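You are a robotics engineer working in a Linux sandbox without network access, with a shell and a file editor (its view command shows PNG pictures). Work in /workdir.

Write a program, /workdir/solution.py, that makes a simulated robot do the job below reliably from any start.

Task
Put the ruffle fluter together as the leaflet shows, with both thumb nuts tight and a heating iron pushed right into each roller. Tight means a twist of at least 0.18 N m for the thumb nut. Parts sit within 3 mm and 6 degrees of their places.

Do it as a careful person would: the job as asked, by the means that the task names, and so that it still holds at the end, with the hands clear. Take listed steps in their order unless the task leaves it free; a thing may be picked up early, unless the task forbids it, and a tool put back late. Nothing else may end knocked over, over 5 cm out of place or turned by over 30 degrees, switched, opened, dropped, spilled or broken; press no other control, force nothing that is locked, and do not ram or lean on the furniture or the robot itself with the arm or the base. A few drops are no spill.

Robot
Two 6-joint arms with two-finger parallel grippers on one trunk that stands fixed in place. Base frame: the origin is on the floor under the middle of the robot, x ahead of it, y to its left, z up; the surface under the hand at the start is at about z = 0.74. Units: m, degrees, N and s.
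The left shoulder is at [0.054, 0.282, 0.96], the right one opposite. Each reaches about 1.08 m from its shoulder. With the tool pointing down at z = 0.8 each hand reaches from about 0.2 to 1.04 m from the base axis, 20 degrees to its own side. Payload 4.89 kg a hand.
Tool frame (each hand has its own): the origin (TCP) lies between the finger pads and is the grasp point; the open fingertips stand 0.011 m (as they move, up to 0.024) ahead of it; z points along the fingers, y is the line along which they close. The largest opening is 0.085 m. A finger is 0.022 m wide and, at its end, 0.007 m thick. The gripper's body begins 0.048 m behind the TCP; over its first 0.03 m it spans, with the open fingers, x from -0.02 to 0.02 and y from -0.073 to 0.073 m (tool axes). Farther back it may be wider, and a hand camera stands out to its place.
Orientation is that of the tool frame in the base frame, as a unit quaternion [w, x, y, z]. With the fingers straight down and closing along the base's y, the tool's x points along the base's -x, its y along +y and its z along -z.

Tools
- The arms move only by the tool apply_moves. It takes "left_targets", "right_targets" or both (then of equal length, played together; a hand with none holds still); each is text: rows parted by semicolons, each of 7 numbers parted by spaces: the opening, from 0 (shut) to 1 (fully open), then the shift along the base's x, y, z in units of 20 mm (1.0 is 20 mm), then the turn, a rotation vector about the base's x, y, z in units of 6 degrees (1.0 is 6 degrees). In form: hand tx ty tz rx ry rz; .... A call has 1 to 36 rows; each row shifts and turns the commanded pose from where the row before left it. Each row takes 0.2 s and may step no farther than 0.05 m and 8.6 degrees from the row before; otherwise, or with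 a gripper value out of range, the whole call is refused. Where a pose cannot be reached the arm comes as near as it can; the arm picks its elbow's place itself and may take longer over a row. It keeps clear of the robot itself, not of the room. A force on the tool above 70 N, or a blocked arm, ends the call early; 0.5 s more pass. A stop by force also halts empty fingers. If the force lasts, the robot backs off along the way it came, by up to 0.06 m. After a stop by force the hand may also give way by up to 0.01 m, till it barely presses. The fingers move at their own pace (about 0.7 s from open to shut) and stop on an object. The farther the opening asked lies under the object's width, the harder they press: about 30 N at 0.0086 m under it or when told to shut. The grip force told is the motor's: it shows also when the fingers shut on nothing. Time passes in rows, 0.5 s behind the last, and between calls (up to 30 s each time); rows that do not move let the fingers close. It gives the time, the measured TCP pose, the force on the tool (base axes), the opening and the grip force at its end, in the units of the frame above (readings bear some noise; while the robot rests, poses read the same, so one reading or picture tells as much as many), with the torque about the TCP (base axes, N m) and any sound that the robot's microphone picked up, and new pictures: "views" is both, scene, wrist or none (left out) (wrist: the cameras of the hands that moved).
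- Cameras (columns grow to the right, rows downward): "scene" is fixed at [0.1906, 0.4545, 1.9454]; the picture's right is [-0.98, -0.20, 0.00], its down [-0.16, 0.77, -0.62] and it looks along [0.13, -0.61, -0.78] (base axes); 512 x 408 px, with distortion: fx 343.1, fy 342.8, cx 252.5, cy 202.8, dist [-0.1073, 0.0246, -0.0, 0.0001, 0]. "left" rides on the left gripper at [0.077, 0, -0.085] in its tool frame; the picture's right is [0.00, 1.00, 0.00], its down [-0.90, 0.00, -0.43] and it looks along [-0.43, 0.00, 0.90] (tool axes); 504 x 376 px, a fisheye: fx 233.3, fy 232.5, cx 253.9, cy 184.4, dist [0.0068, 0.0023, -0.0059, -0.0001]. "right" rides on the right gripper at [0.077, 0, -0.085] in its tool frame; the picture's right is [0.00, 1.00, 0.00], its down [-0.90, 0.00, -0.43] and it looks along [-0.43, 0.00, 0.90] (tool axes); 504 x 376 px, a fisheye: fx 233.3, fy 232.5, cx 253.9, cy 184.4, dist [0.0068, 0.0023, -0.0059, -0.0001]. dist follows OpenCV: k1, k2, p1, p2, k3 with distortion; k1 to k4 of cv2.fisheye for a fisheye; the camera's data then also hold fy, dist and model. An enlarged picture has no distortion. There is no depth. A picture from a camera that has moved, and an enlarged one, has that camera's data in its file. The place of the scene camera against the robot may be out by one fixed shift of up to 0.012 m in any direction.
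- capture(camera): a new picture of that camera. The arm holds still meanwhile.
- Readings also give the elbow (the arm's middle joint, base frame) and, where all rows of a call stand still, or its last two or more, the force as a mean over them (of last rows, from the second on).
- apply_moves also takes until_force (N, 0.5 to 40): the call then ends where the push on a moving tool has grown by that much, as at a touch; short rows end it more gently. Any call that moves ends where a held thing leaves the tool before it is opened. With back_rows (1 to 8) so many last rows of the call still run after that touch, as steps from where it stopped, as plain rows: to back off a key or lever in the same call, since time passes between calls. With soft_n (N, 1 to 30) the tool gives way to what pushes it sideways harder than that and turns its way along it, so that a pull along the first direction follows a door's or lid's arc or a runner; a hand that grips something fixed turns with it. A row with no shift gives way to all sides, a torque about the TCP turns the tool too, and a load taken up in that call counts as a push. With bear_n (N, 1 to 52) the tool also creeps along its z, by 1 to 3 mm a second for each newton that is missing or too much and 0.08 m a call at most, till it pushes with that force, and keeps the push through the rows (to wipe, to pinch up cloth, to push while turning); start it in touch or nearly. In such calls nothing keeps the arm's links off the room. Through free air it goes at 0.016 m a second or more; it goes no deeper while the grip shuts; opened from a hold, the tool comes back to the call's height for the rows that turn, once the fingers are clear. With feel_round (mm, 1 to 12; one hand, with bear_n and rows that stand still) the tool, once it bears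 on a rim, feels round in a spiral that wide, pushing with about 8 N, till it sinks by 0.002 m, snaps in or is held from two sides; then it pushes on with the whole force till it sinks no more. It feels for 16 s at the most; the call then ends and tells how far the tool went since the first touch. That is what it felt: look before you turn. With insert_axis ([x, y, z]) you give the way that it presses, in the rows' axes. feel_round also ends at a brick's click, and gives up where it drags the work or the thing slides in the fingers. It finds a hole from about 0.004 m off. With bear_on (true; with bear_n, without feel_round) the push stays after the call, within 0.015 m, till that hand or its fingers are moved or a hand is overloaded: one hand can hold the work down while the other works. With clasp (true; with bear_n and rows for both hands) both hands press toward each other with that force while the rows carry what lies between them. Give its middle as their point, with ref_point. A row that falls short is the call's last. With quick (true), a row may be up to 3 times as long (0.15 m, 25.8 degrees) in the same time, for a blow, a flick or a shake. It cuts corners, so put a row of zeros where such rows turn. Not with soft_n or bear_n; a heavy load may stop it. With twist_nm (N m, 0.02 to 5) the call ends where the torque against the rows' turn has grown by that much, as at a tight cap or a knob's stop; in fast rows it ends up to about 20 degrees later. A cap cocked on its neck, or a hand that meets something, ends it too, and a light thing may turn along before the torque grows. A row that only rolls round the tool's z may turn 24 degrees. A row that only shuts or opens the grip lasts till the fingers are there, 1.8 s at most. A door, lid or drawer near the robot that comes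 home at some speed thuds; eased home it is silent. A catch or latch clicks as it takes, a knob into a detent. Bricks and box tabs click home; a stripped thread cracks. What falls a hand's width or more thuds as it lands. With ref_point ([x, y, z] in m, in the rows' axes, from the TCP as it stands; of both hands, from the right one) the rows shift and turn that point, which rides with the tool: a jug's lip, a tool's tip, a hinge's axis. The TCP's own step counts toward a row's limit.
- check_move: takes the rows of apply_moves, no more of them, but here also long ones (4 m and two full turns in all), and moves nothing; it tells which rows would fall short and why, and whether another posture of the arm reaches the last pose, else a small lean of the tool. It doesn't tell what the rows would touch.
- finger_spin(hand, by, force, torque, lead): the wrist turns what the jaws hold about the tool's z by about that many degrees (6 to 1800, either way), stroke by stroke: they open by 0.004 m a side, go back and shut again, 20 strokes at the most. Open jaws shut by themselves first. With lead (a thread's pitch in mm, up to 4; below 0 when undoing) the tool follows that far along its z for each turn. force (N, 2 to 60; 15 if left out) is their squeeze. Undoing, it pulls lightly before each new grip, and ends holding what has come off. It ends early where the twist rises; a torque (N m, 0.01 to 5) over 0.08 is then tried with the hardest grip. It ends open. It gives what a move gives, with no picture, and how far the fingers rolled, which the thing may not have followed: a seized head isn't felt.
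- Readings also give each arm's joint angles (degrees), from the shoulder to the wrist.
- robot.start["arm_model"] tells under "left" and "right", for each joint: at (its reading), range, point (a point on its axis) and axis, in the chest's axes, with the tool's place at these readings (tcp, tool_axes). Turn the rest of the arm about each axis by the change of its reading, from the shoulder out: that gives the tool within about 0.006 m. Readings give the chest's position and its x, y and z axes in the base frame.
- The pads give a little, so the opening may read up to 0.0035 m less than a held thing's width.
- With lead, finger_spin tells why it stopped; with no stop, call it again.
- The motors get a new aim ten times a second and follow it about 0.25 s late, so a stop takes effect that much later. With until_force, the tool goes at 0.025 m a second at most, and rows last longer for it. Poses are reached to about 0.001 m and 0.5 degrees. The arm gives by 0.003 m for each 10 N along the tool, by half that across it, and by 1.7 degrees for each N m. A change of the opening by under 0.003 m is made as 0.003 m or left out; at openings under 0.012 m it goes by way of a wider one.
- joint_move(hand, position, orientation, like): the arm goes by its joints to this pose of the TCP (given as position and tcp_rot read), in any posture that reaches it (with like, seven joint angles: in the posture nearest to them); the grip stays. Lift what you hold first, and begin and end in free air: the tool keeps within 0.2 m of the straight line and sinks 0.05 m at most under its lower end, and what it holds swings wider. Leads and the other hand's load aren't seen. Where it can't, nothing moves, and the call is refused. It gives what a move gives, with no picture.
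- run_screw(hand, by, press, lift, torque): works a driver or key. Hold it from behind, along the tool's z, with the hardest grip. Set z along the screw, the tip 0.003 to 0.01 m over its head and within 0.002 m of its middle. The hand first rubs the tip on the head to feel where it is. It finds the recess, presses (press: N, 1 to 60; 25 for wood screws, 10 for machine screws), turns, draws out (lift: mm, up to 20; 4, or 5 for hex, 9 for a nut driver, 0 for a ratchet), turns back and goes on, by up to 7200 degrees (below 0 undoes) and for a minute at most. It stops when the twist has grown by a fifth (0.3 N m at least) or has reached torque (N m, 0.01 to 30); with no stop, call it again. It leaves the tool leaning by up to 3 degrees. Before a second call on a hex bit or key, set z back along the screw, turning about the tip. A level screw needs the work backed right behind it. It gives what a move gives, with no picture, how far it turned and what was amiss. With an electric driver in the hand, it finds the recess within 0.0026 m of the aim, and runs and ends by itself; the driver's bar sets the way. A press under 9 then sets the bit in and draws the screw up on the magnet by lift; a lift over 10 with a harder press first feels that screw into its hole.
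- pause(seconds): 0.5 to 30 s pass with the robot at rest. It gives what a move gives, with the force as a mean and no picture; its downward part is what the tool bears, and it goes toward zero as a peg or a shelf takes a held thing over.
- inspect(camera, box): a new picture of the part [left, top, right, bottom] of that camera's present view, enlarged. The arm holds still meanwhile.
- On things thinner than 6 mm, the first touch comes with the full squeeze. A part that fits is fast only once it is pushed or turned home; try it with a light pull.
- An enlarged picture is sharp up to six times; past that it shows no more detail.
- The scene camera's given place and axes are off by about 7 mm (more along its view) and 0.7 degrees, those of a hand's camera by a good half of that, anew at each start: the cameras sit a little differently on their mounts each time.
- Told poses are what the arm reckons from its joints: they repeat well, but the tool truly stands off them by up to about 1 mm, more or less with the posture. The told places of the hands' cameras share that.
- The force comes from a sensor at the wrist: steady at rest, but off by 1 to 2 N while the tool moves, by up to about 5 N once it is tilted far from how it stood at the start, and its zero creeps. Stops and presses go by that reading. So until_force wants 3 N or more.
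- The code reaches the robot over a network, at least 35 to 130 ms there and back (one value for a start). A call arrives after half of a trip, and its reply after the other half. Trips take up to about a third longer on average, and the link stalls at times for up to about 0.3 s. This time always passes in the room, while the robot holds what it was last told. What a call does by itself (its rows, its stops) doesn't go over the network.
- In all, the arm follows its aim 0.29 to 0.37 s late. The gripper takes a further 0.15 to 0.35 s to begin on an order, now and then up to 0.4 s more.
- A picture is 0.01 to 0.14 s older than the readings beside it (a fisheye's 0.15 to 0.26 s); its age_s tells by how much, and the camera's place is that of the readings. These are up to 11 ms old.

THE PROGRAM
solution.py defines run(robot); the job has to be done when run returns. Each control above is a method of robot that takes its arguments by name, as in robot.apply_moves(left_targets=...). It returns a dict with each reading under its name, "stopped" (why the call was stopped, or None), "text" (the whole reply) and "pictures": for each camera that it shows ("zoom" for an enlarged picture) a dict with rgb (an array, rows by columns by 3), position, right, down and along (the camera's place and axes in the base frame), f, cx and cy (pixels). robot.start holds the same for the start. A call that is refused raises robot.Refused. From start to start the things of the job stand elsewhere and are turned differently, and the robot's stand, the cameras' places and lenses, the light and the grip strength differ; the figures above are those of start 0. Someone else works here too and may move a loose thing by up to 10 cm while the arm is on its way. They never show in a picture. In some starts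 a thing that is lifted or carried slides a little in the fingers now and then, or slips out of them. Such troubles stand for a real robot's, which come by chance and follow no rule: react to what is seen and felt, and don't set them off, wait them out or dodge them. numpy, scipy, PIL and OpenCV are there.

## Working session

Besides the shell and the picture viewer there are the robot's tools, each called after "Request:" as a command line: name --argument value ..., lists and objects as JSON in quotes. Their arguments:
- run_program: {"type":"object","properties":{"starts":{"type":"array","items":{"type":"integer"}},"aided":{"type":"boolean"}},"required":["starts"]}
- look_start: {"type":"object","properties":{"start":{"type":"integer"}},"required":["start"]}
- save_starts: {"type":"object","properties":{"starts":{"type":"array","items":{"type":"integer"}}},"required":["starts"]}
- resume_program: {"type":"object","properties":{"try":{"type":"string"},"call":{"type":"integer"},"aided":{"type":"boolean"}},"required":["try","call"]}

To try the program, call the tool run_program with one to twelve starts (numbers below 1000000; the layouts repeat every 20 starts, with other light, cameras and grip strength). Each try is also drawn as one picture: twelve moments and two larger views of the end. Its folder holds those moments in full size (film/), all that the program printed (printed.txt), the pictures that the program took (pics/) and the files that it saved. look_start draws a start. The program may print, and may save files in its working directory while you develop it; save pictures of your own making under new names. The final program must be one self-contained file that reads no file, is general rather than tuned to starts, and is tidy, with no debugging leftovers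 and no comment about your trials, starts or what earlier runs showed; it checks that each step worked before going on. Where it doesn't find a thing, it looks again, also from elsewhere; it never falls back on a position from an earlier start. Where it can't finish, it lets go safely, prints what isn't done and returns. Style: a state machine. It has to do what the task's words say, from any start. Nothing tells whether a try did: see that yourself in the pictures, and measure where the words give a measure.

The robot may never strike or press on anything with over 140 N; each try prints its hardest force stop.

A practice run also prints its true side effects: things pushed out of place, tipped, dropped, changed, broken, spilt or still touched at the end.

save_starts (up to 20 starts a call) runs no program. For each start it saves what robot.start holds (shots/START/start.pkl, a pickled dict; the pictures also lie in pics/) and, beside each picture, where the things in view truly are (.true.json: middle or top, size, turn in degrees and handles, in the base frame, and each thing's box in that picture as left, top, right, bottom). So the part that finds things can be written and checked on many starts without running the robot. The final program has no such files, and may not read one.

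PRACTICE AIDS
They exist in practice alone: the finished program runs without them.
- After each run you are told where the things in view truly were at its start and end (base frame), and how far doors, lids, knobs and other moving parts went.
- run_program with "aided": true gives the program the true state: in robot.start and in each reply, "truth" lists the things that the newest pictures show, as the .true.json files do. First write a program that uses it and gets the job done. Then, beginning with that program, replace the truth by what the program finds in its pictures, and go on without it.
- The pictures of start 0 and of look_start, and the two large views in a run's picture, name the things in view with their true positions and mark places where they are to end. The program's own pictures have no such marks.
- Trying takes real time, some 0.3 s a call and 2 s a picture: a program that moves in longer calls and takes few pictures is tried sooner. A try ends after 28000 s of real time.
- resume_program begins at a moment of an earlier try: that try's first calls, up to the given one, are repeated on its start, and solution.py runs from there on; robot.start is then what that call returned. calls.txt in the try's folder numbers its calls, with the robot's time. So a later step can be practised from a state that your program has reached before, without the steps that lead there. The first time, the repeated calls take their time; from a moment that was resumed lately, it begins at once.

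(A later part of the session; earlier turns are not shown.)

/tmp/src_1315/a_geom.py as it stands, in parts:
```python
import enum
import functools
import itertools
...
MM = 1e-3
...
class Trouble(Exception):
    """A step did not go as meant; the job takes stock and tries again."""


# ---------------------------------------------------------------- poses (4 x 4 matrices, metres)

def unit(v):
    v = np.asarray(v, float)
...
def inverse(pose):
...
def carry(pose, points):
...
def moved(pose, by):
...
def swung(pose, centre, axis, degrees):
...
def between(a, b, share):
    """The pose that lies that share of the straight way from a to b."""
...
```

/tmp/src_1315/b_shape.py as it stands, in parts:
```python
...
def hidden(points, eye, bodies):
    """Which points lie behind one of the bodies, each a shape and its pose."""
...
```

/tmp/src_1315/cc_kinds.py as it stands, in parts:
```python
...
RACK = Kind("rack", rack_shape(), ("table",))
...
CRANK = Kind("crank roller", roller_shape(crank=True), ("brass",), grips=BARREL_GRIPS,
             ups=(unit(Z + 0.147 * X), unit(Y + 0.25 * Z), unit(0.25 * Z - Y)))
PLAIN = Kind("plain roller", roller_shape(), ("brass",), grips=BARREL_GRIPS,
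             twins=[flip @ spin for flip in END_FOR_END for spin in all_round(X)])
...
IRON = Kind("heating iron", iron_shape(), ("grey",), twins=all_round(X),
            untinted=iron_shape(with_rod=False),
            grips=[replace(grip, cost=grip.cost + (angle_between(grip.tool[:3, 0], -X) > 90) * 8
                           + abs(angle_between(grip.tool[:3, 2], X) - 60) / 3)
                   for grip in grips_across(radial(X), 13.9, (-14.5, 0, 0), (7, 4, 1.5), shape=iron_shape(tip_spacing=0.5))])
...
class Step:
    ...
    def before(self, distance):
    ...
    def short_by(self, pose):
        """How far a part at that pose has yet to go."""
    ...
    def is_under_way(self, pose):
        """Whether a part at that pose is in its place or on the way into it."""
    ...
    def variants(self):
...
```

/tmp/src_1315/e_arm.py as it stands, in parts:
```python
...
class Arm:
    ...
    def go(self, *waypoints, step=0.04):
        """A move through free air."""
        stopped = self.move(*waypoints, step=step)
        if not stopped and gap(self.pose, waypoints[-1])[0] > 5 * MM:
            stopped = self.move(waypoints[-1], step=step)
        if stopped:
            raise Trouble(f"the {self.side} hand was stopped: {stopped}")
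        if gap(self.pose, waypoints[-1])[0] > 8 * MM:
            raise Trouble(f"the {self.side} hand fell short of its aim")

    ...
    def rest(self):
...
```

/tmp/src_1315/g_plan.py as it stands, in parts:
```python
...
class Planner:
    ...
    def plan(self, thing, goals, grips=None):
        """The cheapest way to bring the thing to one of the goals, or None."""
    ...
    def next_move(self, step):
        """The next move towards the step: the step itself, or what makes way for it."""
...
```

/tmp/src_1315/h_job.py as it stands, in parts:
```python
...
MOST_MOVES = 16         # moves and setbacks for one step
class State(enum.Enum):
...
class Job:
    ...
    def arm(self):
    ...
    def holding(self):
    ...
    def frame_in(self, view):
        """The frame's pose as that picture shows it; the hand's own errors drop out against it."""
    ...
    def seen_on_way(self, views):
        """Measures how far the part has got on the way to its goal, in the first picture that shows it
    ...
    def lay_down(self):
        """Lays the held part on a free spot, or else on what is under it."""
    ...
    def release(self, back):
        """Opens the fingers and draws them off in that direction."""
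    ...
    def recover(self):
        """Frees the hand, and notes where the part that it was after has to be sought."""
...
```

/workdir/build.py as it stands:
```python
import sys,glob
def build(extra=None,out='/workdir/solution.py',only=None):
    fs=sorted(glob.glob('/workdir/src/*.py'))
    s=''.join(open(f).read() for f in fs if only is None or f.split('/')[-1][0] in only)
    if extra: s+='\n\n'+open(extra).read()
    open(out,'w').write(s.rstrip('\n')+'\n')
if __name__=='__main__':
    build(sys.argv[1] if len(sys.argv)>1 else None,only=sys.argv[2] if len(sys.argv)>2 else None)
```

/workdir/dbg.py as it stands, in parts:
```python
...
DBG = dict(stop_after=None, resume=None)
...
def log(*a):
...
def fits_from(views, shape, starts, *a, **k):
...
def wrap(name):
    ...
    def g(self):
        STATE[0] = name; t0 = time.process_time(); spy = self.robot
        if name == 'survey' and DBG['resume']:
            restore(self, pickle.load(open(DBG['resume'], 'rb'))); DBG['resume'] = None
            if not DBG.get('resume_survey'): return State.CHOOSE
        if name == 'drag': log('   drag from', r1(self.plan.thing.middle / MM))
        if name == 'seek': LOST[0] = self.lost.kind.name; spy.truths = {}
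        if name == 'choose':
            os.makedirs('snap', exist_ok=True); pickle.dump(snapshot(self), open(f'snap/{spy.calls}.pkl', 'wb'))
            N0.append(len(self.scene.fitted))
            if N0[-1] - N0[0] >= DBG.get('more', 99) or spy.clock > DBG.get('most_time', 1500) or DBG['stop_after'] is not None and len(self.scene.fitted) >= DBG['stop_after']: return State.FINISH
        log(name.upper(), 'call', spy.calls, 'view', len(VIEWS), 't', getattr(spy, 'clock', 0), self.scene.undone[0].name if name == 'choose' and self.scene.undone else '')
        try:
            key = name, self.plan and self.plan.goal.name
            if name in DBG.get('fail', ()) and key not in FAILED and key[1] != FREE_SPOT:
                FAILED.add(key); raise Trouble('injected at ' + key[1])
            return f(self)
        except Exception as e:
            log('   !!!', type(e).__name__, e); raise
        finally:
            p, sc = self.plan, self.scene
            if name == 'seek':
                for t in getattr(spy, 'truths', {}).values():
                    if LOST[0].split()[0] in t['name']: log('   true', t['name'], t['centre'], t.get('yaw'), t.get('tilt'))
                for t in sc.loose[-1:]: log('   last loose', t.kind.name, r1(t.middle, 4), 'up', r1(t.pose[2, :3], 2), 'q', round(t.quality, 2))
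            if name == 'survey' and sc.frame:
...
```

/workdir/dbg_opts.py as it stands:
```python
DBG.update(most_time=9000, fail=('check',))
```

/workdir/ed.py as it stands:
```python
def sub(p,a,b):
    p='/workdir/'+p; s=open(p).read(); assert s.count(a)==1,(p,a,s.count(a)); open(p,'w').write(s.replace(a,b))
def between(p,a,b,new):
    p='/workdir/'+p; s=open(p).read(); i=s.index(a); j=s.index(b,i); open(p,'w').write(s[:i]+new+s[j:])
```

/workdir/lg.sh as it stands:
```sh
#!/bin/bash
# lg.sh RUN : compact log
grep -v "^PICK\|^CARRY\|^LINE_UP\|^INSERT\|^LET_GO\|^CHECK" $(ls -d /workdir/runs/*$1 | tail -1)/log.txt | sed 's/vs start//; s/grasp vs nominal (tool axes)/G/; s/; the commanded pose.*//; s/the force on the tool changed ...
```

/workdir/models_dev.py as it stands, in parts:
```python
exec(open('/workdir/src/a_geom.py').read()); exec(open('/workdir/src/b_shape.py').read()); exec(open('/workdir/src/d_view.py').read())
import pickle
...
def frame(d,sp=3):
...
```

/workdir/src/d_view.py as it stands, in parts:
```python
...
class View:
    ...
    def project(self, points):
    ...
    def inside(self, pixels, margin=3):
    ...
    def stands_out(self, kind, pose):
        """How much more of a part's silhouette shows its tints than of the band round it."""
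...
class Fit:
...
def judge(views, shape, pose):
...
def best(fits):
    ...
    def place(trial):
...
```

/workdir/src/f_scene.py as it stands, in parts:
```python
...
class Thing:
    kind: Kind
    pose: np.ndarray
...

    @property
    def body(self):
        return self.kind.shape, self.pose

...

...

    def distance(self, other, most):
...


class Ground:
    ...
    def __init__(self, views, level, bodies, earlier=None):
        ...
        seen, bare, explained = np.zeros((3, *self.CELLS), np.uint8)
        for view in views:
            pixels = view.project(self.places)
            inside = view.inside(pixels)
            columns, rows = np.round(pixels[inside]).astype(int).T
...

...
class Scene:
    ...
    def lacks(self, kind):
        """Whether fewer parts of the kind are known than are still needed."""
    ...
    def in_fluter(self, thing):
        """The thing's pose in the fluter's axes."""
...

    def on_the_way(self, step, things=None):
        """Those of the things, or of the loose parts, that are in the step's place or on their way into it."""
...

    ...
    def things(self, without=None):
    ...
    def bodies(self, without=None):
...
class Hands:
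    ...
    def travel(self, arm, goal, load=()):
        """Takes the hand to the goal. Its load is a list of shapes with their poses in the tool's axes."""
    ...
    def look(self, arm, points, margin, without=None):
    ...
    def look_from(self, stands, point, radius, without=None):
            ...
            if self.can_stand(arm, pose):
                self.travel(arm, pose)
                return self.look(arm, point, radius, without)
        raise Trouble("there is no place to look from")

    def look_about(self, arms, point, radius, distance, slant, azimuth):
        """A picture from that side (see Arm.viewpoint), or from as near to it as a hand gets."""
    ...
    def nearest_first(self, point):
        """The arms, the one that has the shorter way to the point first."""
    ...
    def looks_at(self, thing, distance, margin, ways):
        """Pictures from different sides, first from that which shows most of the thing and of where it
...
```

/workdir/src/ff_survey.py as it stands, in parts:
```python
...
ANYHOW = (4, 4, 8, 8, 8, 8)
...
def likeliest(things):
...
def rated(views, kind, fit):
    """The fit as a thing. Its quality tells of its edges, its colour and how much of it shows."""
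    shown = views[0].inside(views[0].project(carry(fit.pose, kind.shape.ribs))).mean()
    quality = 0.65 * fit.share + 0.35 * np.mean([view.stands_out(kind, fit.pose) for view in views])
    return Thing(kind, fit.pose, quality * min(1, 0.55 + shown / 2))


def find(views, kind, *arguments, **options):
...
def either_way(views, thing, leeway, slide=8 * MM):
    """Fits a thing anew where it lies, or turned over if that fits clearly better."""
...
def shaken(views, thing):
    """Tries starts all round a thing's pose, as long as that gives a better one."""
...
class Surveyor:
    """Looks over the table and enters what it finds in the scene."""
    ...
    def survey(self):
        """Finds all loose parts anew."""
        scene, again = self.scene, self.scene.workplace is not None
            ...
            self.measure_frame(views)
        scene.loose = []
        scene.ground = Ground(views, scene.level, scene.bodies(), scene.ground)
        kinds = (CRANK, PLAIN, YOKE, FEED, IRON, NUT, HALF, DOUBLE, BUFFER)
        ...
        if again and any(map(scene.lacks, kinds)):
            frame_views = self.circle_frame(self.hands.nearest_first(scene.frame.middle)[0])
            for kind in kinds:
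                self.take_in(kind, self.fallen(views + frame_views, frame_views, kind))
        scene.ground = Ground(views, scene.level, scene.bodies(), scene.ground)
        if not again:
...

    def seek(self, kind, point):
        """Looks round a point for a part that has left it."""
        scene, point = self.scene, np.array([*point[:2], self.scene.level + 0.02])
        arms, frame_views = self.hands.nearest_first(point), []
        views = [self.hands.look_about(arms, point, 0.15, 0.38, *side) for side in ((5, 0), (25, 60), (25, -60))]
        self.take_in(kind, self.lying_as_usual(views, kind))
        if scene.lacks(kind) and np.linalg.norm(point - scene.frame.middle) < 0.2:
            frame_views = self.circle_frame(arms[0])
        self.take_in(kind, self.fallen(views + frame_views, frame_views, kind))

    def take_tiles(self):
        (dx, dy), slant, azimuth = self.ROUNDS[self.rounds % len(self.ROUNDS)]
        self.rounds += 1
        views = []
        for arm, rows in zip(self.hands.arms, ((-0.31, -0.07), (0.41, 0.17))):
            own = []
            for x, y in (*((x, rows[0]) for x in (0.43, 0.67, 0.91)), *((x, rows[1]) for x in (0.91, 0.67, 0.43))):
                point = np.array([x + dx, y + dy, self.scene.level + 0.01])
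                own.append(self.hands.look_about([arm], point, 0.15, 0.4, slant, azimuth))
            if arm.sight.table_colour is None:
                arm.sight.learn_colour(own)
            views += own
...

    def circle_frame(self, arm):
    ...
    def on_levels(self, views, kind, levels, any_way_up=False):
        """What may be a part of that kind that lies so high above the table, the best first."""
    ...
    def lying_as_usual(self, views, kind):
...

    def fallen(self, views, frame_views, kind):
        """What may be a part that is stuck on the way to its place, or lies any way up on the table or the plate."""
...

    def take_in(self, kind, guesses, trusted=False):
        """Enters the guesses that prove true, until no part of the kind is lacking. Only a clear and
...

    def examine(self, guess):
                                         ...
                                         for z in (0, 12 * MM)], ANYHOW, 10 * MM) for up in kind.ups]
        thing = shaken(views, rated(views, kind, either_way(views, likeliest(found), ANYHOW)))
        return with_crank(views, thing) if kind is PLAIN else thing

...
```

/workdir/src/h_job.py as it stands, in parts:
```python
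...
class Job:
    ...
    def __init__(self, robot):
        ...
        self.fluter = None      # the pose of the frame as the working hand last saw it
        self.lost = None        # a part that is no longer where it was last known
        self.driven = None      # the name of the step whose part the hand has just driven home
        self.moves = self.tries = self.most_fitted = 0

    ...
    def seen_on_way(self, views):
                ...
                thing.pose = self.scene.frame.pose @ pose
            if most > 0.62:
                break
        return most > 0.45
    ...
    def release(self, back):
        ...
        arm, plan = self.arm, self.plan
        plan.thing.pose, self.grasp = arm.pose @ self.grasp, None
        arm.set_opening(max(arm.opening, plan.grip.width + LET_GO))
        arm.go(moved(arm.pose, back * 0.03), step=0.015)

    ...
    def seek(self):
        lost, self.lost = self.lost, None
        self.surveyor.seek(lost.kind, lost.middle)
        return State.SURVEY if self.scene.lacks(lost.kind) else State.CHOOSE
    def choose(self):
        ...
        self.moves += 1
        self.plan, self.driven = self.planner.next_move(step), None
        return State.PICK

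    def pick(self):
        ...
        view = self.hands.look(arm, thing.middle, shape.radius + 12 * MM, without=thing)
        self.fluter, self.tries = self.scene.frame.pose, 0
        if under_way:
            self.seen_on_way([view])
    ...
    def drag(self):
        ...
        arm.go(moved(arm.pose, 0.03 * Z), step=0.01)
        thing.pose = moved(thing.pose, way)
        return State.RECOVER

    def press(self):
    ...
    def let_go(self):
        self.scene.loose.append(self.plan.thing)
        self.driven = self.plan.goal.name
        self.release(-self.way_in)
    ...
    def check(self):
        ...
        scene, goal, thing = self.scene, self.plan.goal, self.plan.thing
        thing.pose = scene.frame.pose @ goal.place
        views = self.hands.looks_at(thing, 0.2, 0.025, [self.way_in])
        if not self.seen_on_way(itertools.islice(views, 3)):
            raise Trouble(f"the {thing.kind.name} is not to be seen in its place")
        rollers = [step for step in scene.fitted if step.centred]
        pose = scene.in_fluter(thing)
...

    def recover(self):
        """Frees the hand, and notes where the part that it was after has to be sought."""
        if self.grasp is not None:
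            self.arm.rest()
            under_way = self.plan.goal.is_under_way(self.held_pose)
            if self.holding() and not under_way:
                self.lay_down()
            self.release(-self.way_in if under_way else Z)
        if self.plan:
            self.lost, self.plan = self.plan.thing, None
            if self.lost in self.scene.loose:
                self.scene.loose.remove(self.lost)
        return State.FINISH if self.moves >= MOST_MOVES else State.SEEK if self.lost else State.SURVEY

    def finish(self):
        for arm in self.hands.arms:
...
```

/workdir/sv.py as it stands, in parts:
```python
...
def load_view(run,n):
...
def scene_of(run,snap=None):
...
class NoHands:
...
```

View /workdir/v/a.png

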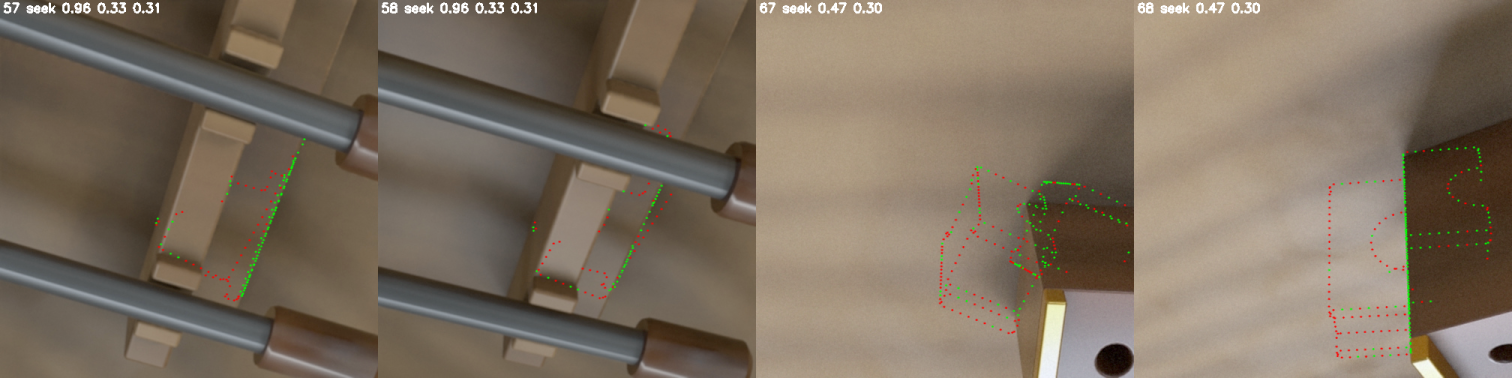

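```bash
cd /workdir; python3 - <<'E'
from ed import *
between('src/f_scene.py','    def on_the_way(self, step, things=None):','    @property\n    def level','''    def leads_to(self, thing, step):
        """Whether the thing is in the step's place or on its way into it."""
        return thing.kind is step.kind and any(variant.is_under_way(self.in_fluter(thing)) for variant in step.variants())

    def on_the_way(self, step):
        return [thing for thing in self.loose if self.leads_to(thing, step)]

    def is_begun(self, thing):
        return any(self.leads_to(thing, step) for step in self.undone)

    def has_room(self, thing):
        """Whether the thing is above the table and no known thing takes up the same place. A part may sit
        on a stud or in a bore that is meant for it."""
        core = carry(thing.pose, np.vstack([(corners + corners.mean(0)) / 2 for corners in thing.kind.shape.corners]))
        passed = (RACK, CRANK, PLAIN) if thing.kind is IRON else (RACK,)
        others = [other for other in (self.loose if self.is_begun(thing) else self.things()) if other.kind not in passed]
        return core[:, 2].min() > self.level - 4 * MM and all(
            other.kind.shape.distance(carry(inverse(other.pose), core), MM) > -2 * MM
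            and other.distance(thing, MM) > -4 * MM for other in others)

''')
sub('src/a_geom.py','''tries again."""
''','''tries again."""


class OutOfReach(Trouble):
    """An arm could not get to a pose."""
''')
sub('src/e_arm.py','''raise Trouble(f"the {self.side} hand fell short of its aim")''','''raise OutOfReach(f"the {self.side} hand fell short of its aim")''')
sub('src/a_geom.py','import enum\n','import contextlib\nimport enum\n')
sub('src/f_scene.py','''                self.travel(arm, pose)
                return self.look(arm, point, radius, without)
''','''                with contextlib.suppress(OutOfReach):
                    self.travel(arm, pose)
                    return self.look(arm, point, radius, without)
''')
sub('src/ff_survey.py','''    shown = views[0].inside(views[0].project(carry(fit.pose, kind.shape.ribs))).mean()
''','''    ribs = carry(fit.pose, kind.shape.ribs[::3])
    shown = min(views[0].inside(views[0].project(ribs)).mean(),
                3 * max(1 - hidden(ribs, view.eye, view.hiders).mean() for view in views))
''')
sub('src/ff_survey.py','''        """Finds all loose parts anew."""''','''        """Finds the loose parts anew, other than those that are on their way into the fluter."""''')
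sub('src/ff_survey.py','''        scene.loose = []
''','''        scene.loose = list(filter(scene.is_begun, scene.loose))
''')
sub('src/ff_survey.py','''            frame_views = self.circle_frame(self.hands.nearest_first(scene.frame.middle)[0])
            for kind in kinds:
                self.take_in(kind, self.fallen(views + frame_views, frame_views, kind))
''','''            frame_views = self.look_in_frame(kinds)
            for kind in kinds:
                self.take_in(kind, self.fallen(views + frame_views, kind))
''')
between('src/ff_survey.py','    def seek(self, kind, point):','    def take_tiles','''    def seek(self, kind, point):
        """Looks round a point for a part that has left it."""
        scene, point = self.scene, np.array([*point[:2], self.scene.level + 0.02])
        off_frame = np.abs(carry(inverse(scene.frame.pose), point)[:2])
        frame_views = self.look_in_frame([kind]) if (off_frame < (0.1, 0.06)).all() else []
        if scene.lacks(kind):
            arms = self.hands.nearest_first(point)
            views = [self.hands.look_about(arms, point, 0.15, 0.38, *side) for side in ((5, 0), (25, 60), (25, -60))]
            self.take_in(kind, self.lying_as_usual(views, kind))
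            if scene.lacks(kind) and not frame_views and np.linalg.norm(off_frame) < 0.2:
                frame_views = self.look_in_frame([kind])
            self.take_in(kind, self.fallen(views + frame_views, kind))

    def look_in_frame(self, kinds):
        """Looks for parts that have stuck on the way to their places. Gives the pictures."""
        views = self.circle_frame(self.hands.nearest_first(self.scene.frame.middle)[0])
        for kind in kinds:
            self.take_in(kind, self.stuck(views, kind))
        return views

''')
between('src/ff_survey.py','    def fallen(self','    def take_in','''    def stuck(self, views, kind):
        """What may be a part that sits somewhere on the way to its place, straight or askew."""
        scene, tilt = self.scene, np.degrees(5 * MM / kind.shape.radius)
        for view in views:
            view.hiders = [view.gripper, *scene.bodies()]
        for step in [step for step in scene.undone if step.kind is kind][:2]:
            starts = [scene.frame.pose @ swung(pose, carry(pose, kind.shape.middle), axis, k * tilt)
                      for pose in map(step.before, np.arange(0, step.lead_in, 4 * MM))
                      for axis, k in ((X, 0), *itertools.product((X, Y, Z), (-2, -1, 1, 2)))]
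            yield find(views, PLAIN if kind is CRANK else kind, starts, ANYHOW, rough=2 * MM, tries=8)

    def fallen(self, views, kind):
        """What may be a part that lies any way up on the table or on the frame's plate."""
        yield from self.on_levels(views, kind, (0, 12), any_way_up=True)

''')
sub('src/ff_survey.py','''        thing = shaken(views, rated(views, kind, either_way(views, likeliest(found), ANYHOW)))
''','''        thing = likeliest(list(filter(self.scene.has_room, found)) or found)
        thing = shaken(views, rated(views, kind, either_way(views, thing, ANYHOW)))
''')
# job
sub('src/h_job.py','''        self.lost = None        # a part that is no longer where it was last known
''','')
sub('src/h_job.py','''        for view in views:
            self.fluter = self.frame_in(view)
            starts''','''        for count, view in enumerate(views, 1):
            self.fluter = self.frame_in(view)
            starts''')
sub('src/h_job.py','''            if most > 0.62:
''','''            if most > (0.62 if count < 3 else 0.45):
''')
sub('src/h_job.py','''        plan.thing.pose, self.grasp = arm.pose @ self.grasp, None
''','''        plan.thing.pose, self.grasp = arm.pose @ self.grasp, None
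        self.scene.loose.append(plan.thing)
''')
sub('src/h_job.py','''        self.scene.loose.append(self.plan.thing)
        self.driven =''','''        self.driven =''')
sub('src/h_job.py','''        lost, self.lost = self.lost, None
''','''        """Looks for the part that is no longer where it was last known."""
        lost, self.plan = self.plan.thing, None
        self.scene.loose.remove(lost)
''')
sub('src/h_job.py','''        thing.pose = moved(thing.pose, way)
        return State.RECOVER
''','''        thing.pose = moved(thing.pose, way)
        return State.SEEK
''')
sub('src/h_job.py','''        thing.pose = scene.frame.pose @ goal.place
        views = self.hands.looks_at(thing, 0.2, 0.025, [self.way_in])
        if not self.seen_on_way(itertools.islice(views, 3)):
            raise Trouble(f"the {thing.kind.name} is not to be seen in its place")
''','''        thing.pose = scene.frame.pose @ goal.before(max(0, goal.short_by(scene.in_fluter(thing)) - goal.may_slide))
        views = self.hands.looks_at(thing, 0.2, 0.025, [self.way_in])
        if not self.seen_on_way(itertools.islice(views, 6)):
            print(f"CHECK: the {thing.kind.name} is not to be seen in its place")
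            return State.SEEK
''')
between('src/h_job.py','    def recover(self):','    def finish','''    def recover(self):
        """Frees the hand. The part that it was after is then looked for where it last was."""
        if not self.plan:
            return State.FINISH if self.moves >= MOST_MOVES else State.SURVEY
        pose = self.scene.in_fluter(self.plan.thing) if self.grasp is None else self.held_pose
        under_way = self.plan.goal.is_under_way(pose)
        if self.grasp is not None:
            self.arm.rest()
            if self.holding() and not under_way:
                self.lay_down()
            self.release(-self.way_in if under_way else Z)
        return State.FINISH if self.moves >= MOST_MOVES else State.CHECK if under_way else State.SEEK

''')
sub('src/h_job.py','''        self.plan, self.driven = self.planner.next_move(step), None
''','''        self.plan, self.driven = self.planner.next_move(step), None
        self.fluter, self.tries = scene.frame.pose, 0
''')
sub('src/h_job.py','''        self.fluter, self.tries = self.scene.frame.pose, 0
        if under_way:''','''        if under_way:''')
sub('dbg.py',"LOST[0] = self.lost.kind.name","LOST[0] = self.plan.thing.kind.name")
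sub('dbg.py',"FAILED.add(key); raise Trouble('injected at ' + key[1])","""FAILED.add(key)
                if name == 'check' and DBG.get('fail_seek') and self.plan.thing.kind is not IRON: log('   !!! Trouble injected at', key[1]); return State.SEEK
                raise Trouble('injected at ' + key[1])""")
E
python3 build.py dbg.py; python3 -c "import solution"; sed -n '/def run(self)/,/what the states share/p' src/h_job.py
```

```text
    def run(self):
        state = State.SURVEY
        while state is not State.END:
            try:
                state = getattr(self, state.name.lower())()
            except (Trouble, self.robot.Refused) as trouble:
                print(f"{state.name}: {trouble}")
                self.moves += 1
                state = (State.END if state is State.FINISH
                         else State.FINISH if self.moves > MOST_MOVES + 3 else State.RECOVER)
        undone = [step.name for step in self.scene.undone]
        print("Not done: " + ", ".join(undone) if undone else "The fluter is put together.")

    # ---- what the states share
```

```bash
cd /workdir; echo "DBG.update(most_time=9000, fail=('check','let_go'), fail_seek=True)" > dbg_opts.py; python3 build.py dbg.py
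```

```text
(no output)
```

Request:
run_program --starts '[99,89,91]' --aided true

```text
start 99: the program ran to its end; ended at 2681 s after 1180 calls; force stops 0; side effects: none; picture: runs/037_start99/film.png
truly, at the start (base frame, m): half bearing middle [0.703, 0.032, 0.748], turned -23.0 degrees; half bearing middle [0.509, 0.108, 0.748], turned -88.0 degrees; double bearing middle [0.427, 0.264, 0.755], turned 1.0 degrees; rubber buffer middle [0.557, 0.127, 0.747], turned 96.0 degrees; half bearing middle [0.543, -0.047, 0.748], turned -101.0 degrees; half bearing middle [0.462, -0.001, 0.748], turned -55.0 degrees; double bearing middle [0.728, -0.068, 0.755], turned 20.0 degrees; rubber buffer middle [0.599, 0.279, 0.747], turned -125.0 degrees; crank roller middle [0.56, -0.269, 0.755], turned -45.0 degrees; plain roller middle [0.741, -0.3, 0.784], turned -92.0 degrees; heating iron middle [0.795, -0.287, 0.774], turned -92.0 degrees; heating iron middle [0.84, -0.289, 0.774], turned -92.0 degrees; fluter yoke middle [0.724, 0.193, 0.753], turned -121.0 degrees; feed block middle [0.851, 0.216, 0.767], turned -145.0 degrees; thumb nut middle [0.832, 0.071, 0.748], turned 24.0 degrees; thumb nut middle [0.838, -0.037, 0.748], turned 38.0 degrees
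truly, at the end (base frame, m): half bearing middle [0.65, -0.128, 0.782], turned 90.0 degrees; half bearing middle [0.65, -0.012, 0.828], turned -90.0 degrees; double bearing middle [0.65, -0.012, 0.805], turned 90.0 degrees; rubber buffer middle [0.65, -0.012, 0.842], turned 90.0 degrees; half bearing middle [0.65, -0.012, 0.782], turned -90.0 degrees; half bearing middle [0.65, -0.128, 0.828], turned -90.0 degrees; double bearing middle [0.65, -0.128, 0.805], turned -90.0 degrees; rubber buffer middle [0.65, -0.128, 0.842], turned 90.0 degrees; crank roller middle [0.649, -0.09, 0.779], turned -90.0 degrees; plain roller middle [0.65, -0.071, 0.819], turned -90.0 degrees; heating iron middle [0.65, -0.036, 0.789], turned -90.0 degrees; heating iron middle [0.65, -0.036, 0.819], turned -90.0 degrees; fluter yoke middle [0.651, -0.069, 0.863], turned 90.0 degrees; feed block middle [0.605, -0.07, 0.779], turned -90.0 degrees; thumb nut middle [0.669, -0.012, 0.864], turned -14.0 degrees; thumb nut middle [0.669, -0.128, 0.864], turned -85.0 degrees
LET_GO: injected at left lower half bearing
LET_GO: injected at right lower half bearing
LET_GO: injected at crank roller
LET_GO: injected at left double bearing
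LET_GO: injected at right double bearing
LET_GO: injected at plain roller
LET_GO: injected at left upper half bearing
LET_GO: injected at right upper half bearing
LET_GO: injected at left rubber buffer
LET_GO: injected at right rubber buffer
LET_GO: injected at yoke
LET_GO: injected at left thumb nut
LET_GO: injected at right thumb nut
LET_GO: injected at feed block
LET_GO: injected at lower heating iron
CHECK: injected at lower heating iron
LET_GO: injected at upper heating iron
CHECK: injected at upper heating iron
The fluter is put together.
calls 1180 views 227 clock 2680.5 real 2850 cpu 656 MB 393

start 89: the program ran to its end; ended at 3093 s after 1294 calls; force stops 0; side effects: none; picture: runs/037_start89/film.png
truly, at the start (base frame, m): half bearing middle [0.602, 0.05, 0.748], turned -64.0 degrees; half bearing middle [0.541, 0.173, 0.748], turned -73.0 degrees; double bearing middle [0.792, 0.086, 0.755], turned 50.0 degrees; rubber buffer middle [0.484, 0.399, 0.747], turned -90.0 degrees; half bearing middle [0.838, 0.355, 0.748], turned 44.0 degrees; half bearing middle [0.673, 0.154, 0.748], turned -120.0 degrees; double bearing middle [0.794, 0.406, 0.755], turned -45.0 degrees; rubber buffer middle [0.504, 0.045, 0.747], turned -5.0 degrees; crank roller middle [0.512, -0.132, 0.755], turned 169.0 degrees; plain roller middle [0.763, -0.206, 0.784], turned -68.0 degrees; heating iron middle [0.806, -0.172, 0.774], turned -68.0 degrees; heating iron middle [0.847, -0.155, 0.774], turned -68.0 degrees; fluter yoke middle [0.804, 0.219, 0.753], turned 164.0 degrees; feed block middle [0.576, -0.023, 0.767], turned -76.0 degrees; thumb nut middle [0.866, 0.108, 0.748], turned -59.0 degrees; thumb nut middle [0.826, 0.005, 0.748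], turned -149.0 degrees
truly, at the end (base frame, m): half bearing middle [0.7, 0.088, 0.782], turned -90.0 degrees; half bearing middle [0.7, -0.028, 0.782], turned -90.0 degrees; double bearing middle [0.7, 0.088, 0.805], turned 90.0 degrees; rubber buffer middle [0.7, 0.088, 0.842], turned -90.0 degrees; half bearing middle [0.7, -0.028, 0.828], turned -90.0 degrees; half bearing middle [0.7, 0.088, 0.828], turned 90.0 degrees; double bearing middle [0.7, -0.028, 0.805], turned 90.0 degrees; rubber buffer middle [0.7, -0.028, 0.842], turned -90.0 degrees; crank roller middle [0.7, 0.009, 0.779], turned -90.0 degrees; plain roller middle [0.7, 0.029, 0.819], turned -90.0 degrees; heating iron middle [0.7, 0.064, 0.819], turned -90.0 degrees; heating iron middle [0.7, 0.064, 0.789], turned -90.0 degrees; fluter yoke middle [0.701, 0.031, 0.863], turned -90.0 degrees; feed block middle [0.655, 0.029, 0.779], turned -90.0 degrees; thumb nut middle [0.719, 0.088, 0.864], turned 32.0 degrees; thumb nut middle [0.719, -0.028, 0.864], turned -27.0 degrees
LET_GO: injected at left lower half bearing
LET_GO: injected at right lower half bearing
LET_GO: injected at crank roller
LET_GO: injected at left double bearing
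LET_GO: injected at right double bearing
LET_GO: injected at plain roller
LET_GO: injected at left upper half bearing
LET_GO: injected at right upper half bearing
LET_GO: injected at left rubber buffer
LET_GO: injected at right rubber buffer
LET_GO: injected at yoke
LET_GO: injected at left thumb nut
LET_GO: injected at right thumb nut
LET_GO: injected at feed block
LET_GO: injected at lower heating iron
CHECK: injected at lower heating iron
LET_GO: injected at upper heating iron
CHECK: injected at upper heating iron
The fluter is put together.
calls 1294 views 262 clock 3092.8 real 3280 cpu 821 MB 395

start 91: the program ran to its end; ended at 5353 s after 2717 calls; force stops 0; side effects: none; picture: runs/037_start91/film.png
truly, at the start (base frame, m): half bearing middle [0.698, 0.143, 0.748], turned -180.0 degrees; half bearing middle [0.563, 0.084, 0.748], turned -104.0 degrees; double bearing middle [0.718, 0.205, 0.755], turned -142.0 degrees; rubber buffer middle [0.554, -0.073, 0.747], turned -153.0 degrees; half bearing middle [0.678, 0.261, 0.748], turned 99.0 degrees; half bearing middle [0.632, 0.057, 0.748], turned -113.0 degrees; double bearing middle [0.66, -0.032, 0.755], turned 96.0 degrees; rubber buffer middle [0.795, 0.266, 0.747], turned 69.0 degrees; crank roller middle [0.711, -0.353, 0.755], turned -87.0 degrees; plain roller middle [0.836, -0.313, 0.784], turned -89.0 degrees; heating iron middle [0.889, -0.297, 0.774], turned -89.0 degrees; heating iron middle [0.934, -0.297, 0.774], turned -89.0 degrees; fluter yoke middle [0.849, 0.146, 0.753], turned 36.0 degrees; feed block middle [0.609, -0.268, 0.767], turned 83.0 degrees; thumb nut middle [0.823, -0.132, 0.748], turned -118.0 degrees; thumb nut middle [0.855, -0.187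, 0.748], turned -25.0 degrees
truly, at the end (base frame, m): half bearing middle [0.75, -0.062, 0.782], turned 90.0 degrees; half bearing middle [0.75, -0.178, 0.828], turned -90.0 degrees; double bearing middle [0.75, -0.062, 0.805], turned -90.0 degrees; rubber buffer middle [0.75, -0.177, 0.842], turned 90.0 degrees; half bearing middle [0.75, -0.178, 0.782], turned 90.0 degrees; half bearing middle [0.75, -0.062, 0.828], turned -90.0 degrees; double bearing middle [0.75, -0.178, 0.805], turned 90.0 degrees; rubber buffer middle [0.75, -0.062, 0.842], turned 90.0 degrees; crank roller middle [0.749, -0.14, 0.779], turned -90.0 degrees; plain roller middle [0.75, -0.12, 0.819], turned 90.0 degrees; heating iron middle [0.75, -0.086, 0.789], turned -90.0 degrees; heating iron middle [0.75, 0.033, 0.773], turned -90.0 degrees; fluter yoke middle [0.751, -0.119, 0.863], turned -90.0 degrees; feed block middle [0.705, -0.119, 0.779], turned 90.0 degrees; thumb nut middle [0.769, -0.178, 0.864], turned 126.0 degrees; thumb nut middle [0.769, -0.062, 0.864], turned 64.0 degrees
LET_GO: injected at left lower half bearing
LET_GO: injected at right lower half bearing
LET_GO: injected at crank roller
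LET_GO: injected at left double bearing
PICK: the double bearing is not where it was seen
LET_GO: injected at right double bearing
LET_GO: injected at plain roller
CARRY: the right hand was stopped: stopped in row 5 (right hand): the held thing left the tool; the commanded pose is now the measured one
LET_GO: injected at left upper half bearing
LET_GO: injected at right upper half bearing
LET_GO: injected at left rubber buffer
LET_GO: injected at right rubber buffer
LET_GO: injected at yoke
LET_GO: injected at left thumb nut
LET_GO: injected at right thumb nut
LET_GO: injected at feed block
LET_GO: injected at lower heating iron
CHECK: injected at lower heating iron
INSERT: the heating iron does not go in
INSERT: the heating iron does not go in
PICK: the fingers did not shut on the heating iron
LINE_UP: the heating iron has slid too far in the fingers
INSERT: the heating iron does not go in
LINE_UP: the heating iron has slid too far in the fingers
Not done: lower heating iron, upper heating iron
calls 2717 views 543 clock 5352.8 real 6278 cpu 1362 MB 399
```

```bash
cd /workdir; ./lg.sh 037_start91 | awk '/injected at lower heating iron/{f=1} f' | cut -c1-170 | head -90
```

```text
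   !!! Trouble injected at lower heating iron
RECOVER call 1662 view 240 t 3134.4 
   !!! Trouble injected at lower heating iron
RECOVER call 1665 view 240 t 3138.2 
SEEK call 1665 view 240 t 3138.2 
   examine 250 heating iron [0.972 -0.247 0.747] 0.47 -> heating iron [0.974 -0.251 0.745] [0 0 1.0] 0.38
   true heating iron [0.75 -0.085 0.789] -90.0 4
   true heating iron [0.934 -0.297 0.774] -89.0 15
   last loose heating iron [0.934 -0.2961 0.7742] up [0 0 1.0] q 0.64
SURVEY call 1696 view 250 t 3213.5 
   examine 264 heating iron [0.935 -0.296 0.774] 0.71 -> heating iron [0.934 -0.296 0.774] [0 0 1.0] 0.66
   mount right [0.3 2.6 0.3 -0.1 0 -0.1] [-0.2 -0.7 0.6]
   mount left [-1.9 0.6 -7.9 0.2 0 0.1] [0.2 0.7 -0.6]
    frame [0.738 -0.1182 0.8048] yaw -90.2 up [0 0 1.0] q 1.0
    rack [0.8511 -0.3113 0.7605] yaw -89.4 up [0 0 1.0] q 1.0
    heating iron [0.9341 -0.296 0.7741] yaw -89.4 up [0 0 1.0] q 0.66
CHOOSE call 1755 view 269 t 3314.2 lower heating iron
   plan right heating iron [0.934 -0.296 0.774] -> lower heating iron tilts 33 41 grip [-25.8 -5.1 18.9] [-0.87 0.13 -0.48] open 25.9 standoff 0 cost 8.2 goalcost 0 cpu 1
   fit 269 heating iron share 0.88 merit 127  [-0.8 -0.1 0] [0 0 0]
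   fit 269 heating iron share 0.4 merit -35  [-0.5 4.4 0] [0 0 -0.7]
   fit 269 heating iron share 0.4 merit -35  [-0.5 4.4 0] [0 0 -0.7]
   opening 14.0 G [0.6 -0.1 0.3] [-0.1 0.4 0.1]
   fit 270 heating iron share 0.69 merit 70  [0 2.0 0] [0.2 0 -0.1]
   fit 270 heating iron share 0.85 merit 132  [0 -0.1 -0.5] [-0.1 0.2 0.1]
   opening 14.0 G [0.9 0.3 0.7] [0.1 0.6 -0.2]
   fit 271 heating iron share 0.61 merit 41  [0 2.3 0] [0.3 0 -0.6]
   fit 271 heating iron share 0.69 merit 73  [0 -0.1 -0.1] [-0.2 -0.2 0.2]
   fit 271 heating iron share 0.85 merit 132  [0 -0.3 5.6] [0 1.8 0.2]
   fit 272 frame share 0.71 merit 57  [-1.5 0.1 0] [0 0 0]
   opening 14.0 G [-2.0 0.7 -3.4] [0.2 -4.4 -0.7]
   stop 1777 right [0.7394 0.0737 0.8074] stopped in row 5 (right hand): touch
   at [-94.9 0.6 0.7] [-0.2 0 0.2] force [1.8 -1.7 0.4]
   at [-94.9 0.6 0.7] [-0.2 0 0.2] force [1.8 -1.7 0.4]
   at [-94.9 0.6 0.7] [-0.2 0 0.2] force [1.8 -1.7 0.4]
   fit 273 heating iron share 0.64 merit 50  [0 0.9 0] [-0.1 0 0.1]
   fit 273 heating iron share 0.62 merit 45  [0 0 0.2] [0 0 0]
   fit 273 heating iron share 0.84 merit 129  [0 -0.4 5.1] [-0.1 0.1 0.5]
   fit 273 heating iron share 0.81 merit 122  [9.3 -0.4 3.8] [-0.1 0.7 0.5]
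   fit 274 frame share 0.65 merit 31  [-1.0 0 0] [0 0 0]
   opening 14.0 G [-4.9 -0.5 -8.3] [0.4 -11.0 -0.1]
   stop 1786 right [0.7387 0.0704 0.8082] stopped in row 6 (right hand): touch
   at [-93.6 -0.2 -0.3] [0 0.4 0.2] force [0.6 0 0.6]
   at [-93.6 -0.2 -0.3] [0 0.4 0.2] force [0.6 0 0.6]
   at [-93.6 -0.2 -0.3] [0 0.4 0.2] force [0.6 0 0.6]
   fit 275 heating iron share 0.51 merit 5  [0 2.4 0] [0 0 0.1]
   fit 275 heating iron share 0.5 merit 0  [0 0 0] [0 -0.2 0]
   fit 275 heating iron share 0.8 merit 113  [0 -0.4 4.8] [0 0.3 0.4]
   fit 276 frame share 0.66 merit 28  [-1.0 -0.5 0] [0 0 0]
   opening 13.6 G [-7.3 -0.1 -13.8] [0.6 -17.5 0.3]
   stop 1795 right [0.7373 0.0679 0.8093] stopped in row 5 (right hand): touch
   at [-93.2 -0.4 0.4] [0.1 0.5 0.1] force [1.1 -0.1 1.1]
   at [-93.2 -0.4 0.4] [0.1 0.5 0.1] force [1.1 -0.1 1.1]
   at [-93.2 -0.4 0.4] [0.1 0.5 0.1] force [1.1 -0.1 1.1]
   fit 277 heating iron share 0.59 merit 35  [0 1.7 0] [0 0 -0.1]
   fit 277 heating iron share 0.61 merit 44  [0 0 0] [0 -0.4 0]
   fit 277 heating iron share 0.71 merit 79  [0.1 -0.3 6.3] [0 1.0 0.2]
   fit 277 heating iron share 0.77 merit 106  [9.6 -0.3 4.0] [0.1 2.0 0.2]
   fit 278 frame share 0.63 merit 19  [-1.3 -0.3 0] [0 0 0]
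   opening 14.0 G [-5.8 -0.3 -21.0] [0.7 -22.2 0.4]
   stop 1804 right [0.738 0.0656 0.8065] stopped in row 5 (right hand): touch
   at [-95.1 -0.5 -0.4] [-0.1 -0.2 0.7] force [0.5 -0.4 1.6]
   at [-95.1 -0.5 -0.4] [-0.1 -0.2 0.7] force [0.5 -0.4 1.6]
   at [-95.1 -0.5 -0.4] [-0.1 -0.2 0.7] force [0.5 -0.4 1.6]
   !!! Trouble the heating iron does not go in
RECOVER call 1805 view 279 t 3407.7 
   stop 1808 right [0.4992 -0.1509 0.7677] stopped in row 8 (right hand): touch
SEEK call 1810 view 279 t 3419.2 
   examine 284 heating iron [0.543 -0.141 0.774] 0.67 -> heating iron [0.554 -0.149 0.744] [0 0 1.0] 0.74
   examine 286 heating iron [0.556 -0.15 0.774] 0.65 -> heating iron [0.549 -0.15 0.757] [0.26 0 0.97] 0.46
   examine 293 heating iron [0.972 -0.249 0.747] 0.57 -> heating iron [0.974 -0.252 0.747] [0 0 1.0] 0.25
   examine 295 heating iron [0.962 -0.24 0.759] 0.55 -> heating iron [0.974 -0.251 0.747] [0 0 1.0] 0.36
   true heating iron [0.75 -0.086 0.789] -90.0 10
   true heating iron [0.554 -0.151 0.746] 1.0 27
   last loose heating iron [0.554 -0.1492 0.7438] up [0 0 1.0] q 0.74
SURVEY call 1858 view 295 t 3542.7 
   examine 309 heating iron [0.555 -0.142 0.774] 0.61 -> heating iron [0.555 -0.149 0.746] [-0.05 0 1.0] 0.79
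   examine 311 heating iron [1.004 -0.371 0.774] 0.6 -> heating iron [1.027 -0.369 0.761] [0.32 0.02 -0.95] 0.14
   examine 313 heating iron [0.537 -0.144 0.774] 0.58 -> heating iron [0.548 -0.149 0.758] [-0.03 0 1.0] 0.47
   examine 315 heating iron [1.159 0.374 0.774] 0.57 -> heating iron [1.144 0.359 0.774] [-0.08 0 1.0] 0.21
   examine 322 heating iron [1.01 -0.384 0.759] 0.61 -> heating iron [1.03 -0.372 0.749] [0.31 0 0.95] 0.01
   examine 324 heating iron [1.171 0.373 0.759] 0.53 -> heating iron [1.152 0.365 0.765] [-0.11 0 0.99] 0.15
   examine 326 heating iron [1.042 -0.399 0.747] 0.52 -> heating iron [1.031 -0.369 0.749] [-0.06 0.01 1.0] 0.23
   examine 328 heating iron [0.826 -0.142 0.747] 0.5 -> heating iron [0.791 -0.124 0.77] [-0.27 0 0.96] 0.29
   mount right [0.3 2.6 0.3 -0.1 0 -0.1] [-0.2 -0.7 0.6]
   mount left [-1.9 0.6 -7.9 0.2 0 0.1] [0.2 0.7 -0.6]
    frame [0.738 -0.1182 0.8048] yaw -90.2 up [0 0 1.0] q 1.0
    rack [0.852 -0.3121 0.7605] yaw -89.3 up [0 0 1.0] q 1.0
    heating iron [0.5547 -0.1492 0.7456] yaw 0.3 up [-0.05 0 1.0] q 0.79
CHOOSE call 1963 view 328 t 3793.1 lower heating iron
   plan left heating iron [0.555 -0.149 0.746] -> lower heating iron tilts 27 30 grip [-25.8 0 19.6] [-0.87 0 -0.5] open 25.9 standoff 0 cost 6.6 goalcost 0 cpu 0.7
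```

```bash
cd /workdir; cat > t36.py <<'E'
from sv import *
def go(run,snap,ns,kind):
    sc=scene_of(run,snap); sc.loose=[t for t in sc.loose if t.kind is not kind or 0]
    views=[load_view(run,n) for n in ns]; S=Surveyor(NoHands(sc))
    for g in S.stuck(views,kind):
        f=judge(views,g.kind.shape,g.pose); ribs=carry(g.pose,g.kind.shape.ribs)
        print(run,ns[0],kind.name,np.round(carry(inverse(sc.frame.pose),g.pose[:3,3])/MM,1),'q',round(g.quality,2),'share',round(f.share,2),'merit',round(f.merit),'so',round(np.mean([v.stands_out(g.kind,g.pose) for v in views]),2),'unhid',np.round([1-hidden(ribs,v.eye,v.hiders).mean() for v in views],2),sc.is_begun(g))
    return views
if __name__=='__main__':
    go('037_start91',1755,range(240,245),IRON); go('037_start91',1755,range(264,269),IRON)
    for r,s,n in (('036_start99',0,334),('036_start91',0,295)):
        snaps=sorted(int(f.split('/')[-1][:-4]) for f in glob.glob(f'runs/{r}/snap/*')); go(r,snaps[-1],range(n if r[-1]=='9' else 293,(n if r[-1]=='9' else 293)+5),IRON)
E
python3 t36.py; python3 sv.py 037_start91 240-244 -c 5 -s 0.6
```

```text
037_start91 240 heating iron [-72.3  -0.5  50.1] q 0.39 share 0.72 merit 65 so -0.13 unhid [0.   0.02 0.14 0.09 0.25] True
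037_start91 240 heating iron [-175.    -2.2   80.4] q 0.22 share 0.35 merit -77 so 0.09 unhid [0.2  0.79 0.96 0.96 1.  ] True
037_start91 264 heating iron [-72.2  -0.4  50.1] q 0.41 share 0.76 merit 75 so -0.13 unhid [0.   0.02 0.14 0.09 0.25] True
037_start91 264 heating iron [-175.    -1.    79.3] q 0.2 share 0.31 merit -96 so 0.06 unhid [0.21 0.73 0.94 0.94 1.  ] True
036_start99 334 heating iron [-72.1   1.   48.3] q 0.31 share 0.62 merit 42 so -0.2 unhid [0.25 0.11 0.25 0.04 0.  ] True
036_start99 334 heating iron [-71.7  -0.4  79.1] q 0.14 share 0.3 merit -63 so -0.11 unhid [0.22 0.15 0.22 0.03 0.  ] True
036_start91 293 heating iron [-71.6  -0.5  50.1] q 0.37 share 0.74 merit 71 so -0.12 unhid [0.   0.01 0.13 0.08 0.2 ] True
036_start91 293 heating iron [-142.5    5.8   79.8] q 0.2 share 0.31 merit -111 so -0.01 unhid [0.34 0.45 0.75 0.71 0.8 ] False
```

View /workdir/v/a.png

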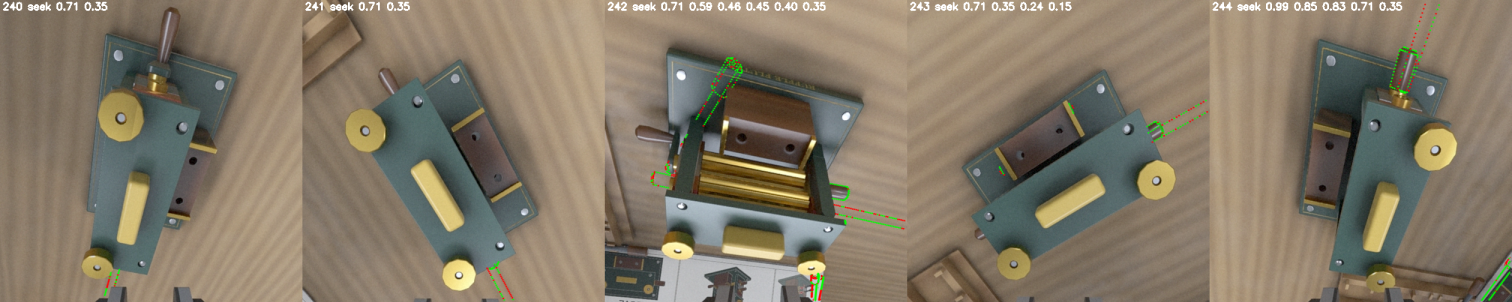

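```bash
cd /workdir; python3 - <<'E'
from ed import *
between('src/ff_survey.py','    def stuck(self','    def fallen','''    def stuck(self, views, kind):
        """What may be a part that sits somewhere on the way to its place, straight or askew. An iron
        in its bore shows none of its colour and is known by its edges alone."""
        scene, tilt = self.scene, np.degrees(5 * MM / kind.shape.radius)
        sought = PLAIN if kind is CRANK else kind
        for view in views:
            view.hiders = [view.gripper, *scene.bodies()]
        for step in [step for step in scene.undone if step.kind is kind][:2]:
            starts = [scene.frame.pose @ swung(pose, carry(pose, kind.shape.middle), axis, k * tilt)
                      for pose in map(step.before, np.arange(0, step.lead_in, 4 * MM))
                      for axis, k in ((X, 0), *itertools.product((X, Y, Z), (-2, -1, 1, 2)))]
            fits = fits_from(views, sought.shape, starts, ANYHOW, rough=2 * MM, tries=8)
            if kind is IRON and best(fits).merit > 25:
                yield Thing(IRON, best(fits).pose)
            else:
                yield likeliest(rated(views, sought, fit) for fit in fits)

''')
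sub('src/ff_survey.py','self.take_in(kind, self.stuck(views, kind))','self.take_in(kind, self.stuck(views, kind), trusted=kind is IRON)')
sub('src/h_job.py','plan.thing.pose, self.grasp = arm.pose @ self.grasp, None','plan.thing.pose, self.grasp = self.scene.frame.pose @ self.held_pose, None')
sub('dbg.py'," and self.plan.thing.kind is not IRON: log",": log")
E
python3 t36.py; grep -n "^CHOOSE" runs/037_start91/log.txt | grep "lower heating" | head -2;  grep -n "^CHOOSE" runs/037_start99/log.txt | grep "lower heating" | head -1; grep -c . runs/037_start91/calls.txt
```

```text
037_start91 240 heating iron [-72.3  -0.5  50.1] q 1.0 share 0.72 merit 65 so -0.13 unhid [0.   0.02 0.14 0.09 0.25] True
037_start91 240 heating iron [-175.    -2.2   80.4] q 0.22 share 0.35 merit -77 so 0.09 unhid [0.2  0.79 0.96 0.96 1.  ] True
037_start91 264 heating iron [-72.2  -0.4  50.1] q 1.0 share 0.76 merit 75 so -0.13 unhid [0.   0.02 0.14 0.09 0.25] True
037_start91 264 heating iron [-175.    -1.    79.3] q 0.2 share 0.31 merit -96 so 0.06 unhid [0.21 0.73 0.94 0.94 1.  ] True
036_start99 334 heating iron [-72.1   1.   48.3] q 1.0 share 0.62 merit 42 so -0.2 unhid [0.25 0.11 0.25 0.04 0.  ] True
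036_start99 334 heating iron [-71.7  -0.4  79.1] q 0.14 share 0.3 merit -63 so -0.11 unhid [0.22 0.15 0.22 0.03 0.  ] True
036_start91 293 heating iron [-71.6  -0.5  50.1] q 1.0 share 0.74 merit 71 so -0.12 unhid [0.   0.01 0.13 0.08 0.2 ] True
036_start91 293 heating iron [-142.5    5.8   79.8] q 0.2 share 0.31 merit -111 so -0.01 unhid [0.34 0.45 0.75 0.71 0.8 ] False
737:CHOOSE call 1639 view 236 t 3095.4 lower heating iron
775:CHOOSE call 1755 view 269 t 3314.2 lower heating iron
592:CHOOSE call 1088 view 212 t 2502.6 lower heating iron
2717
```

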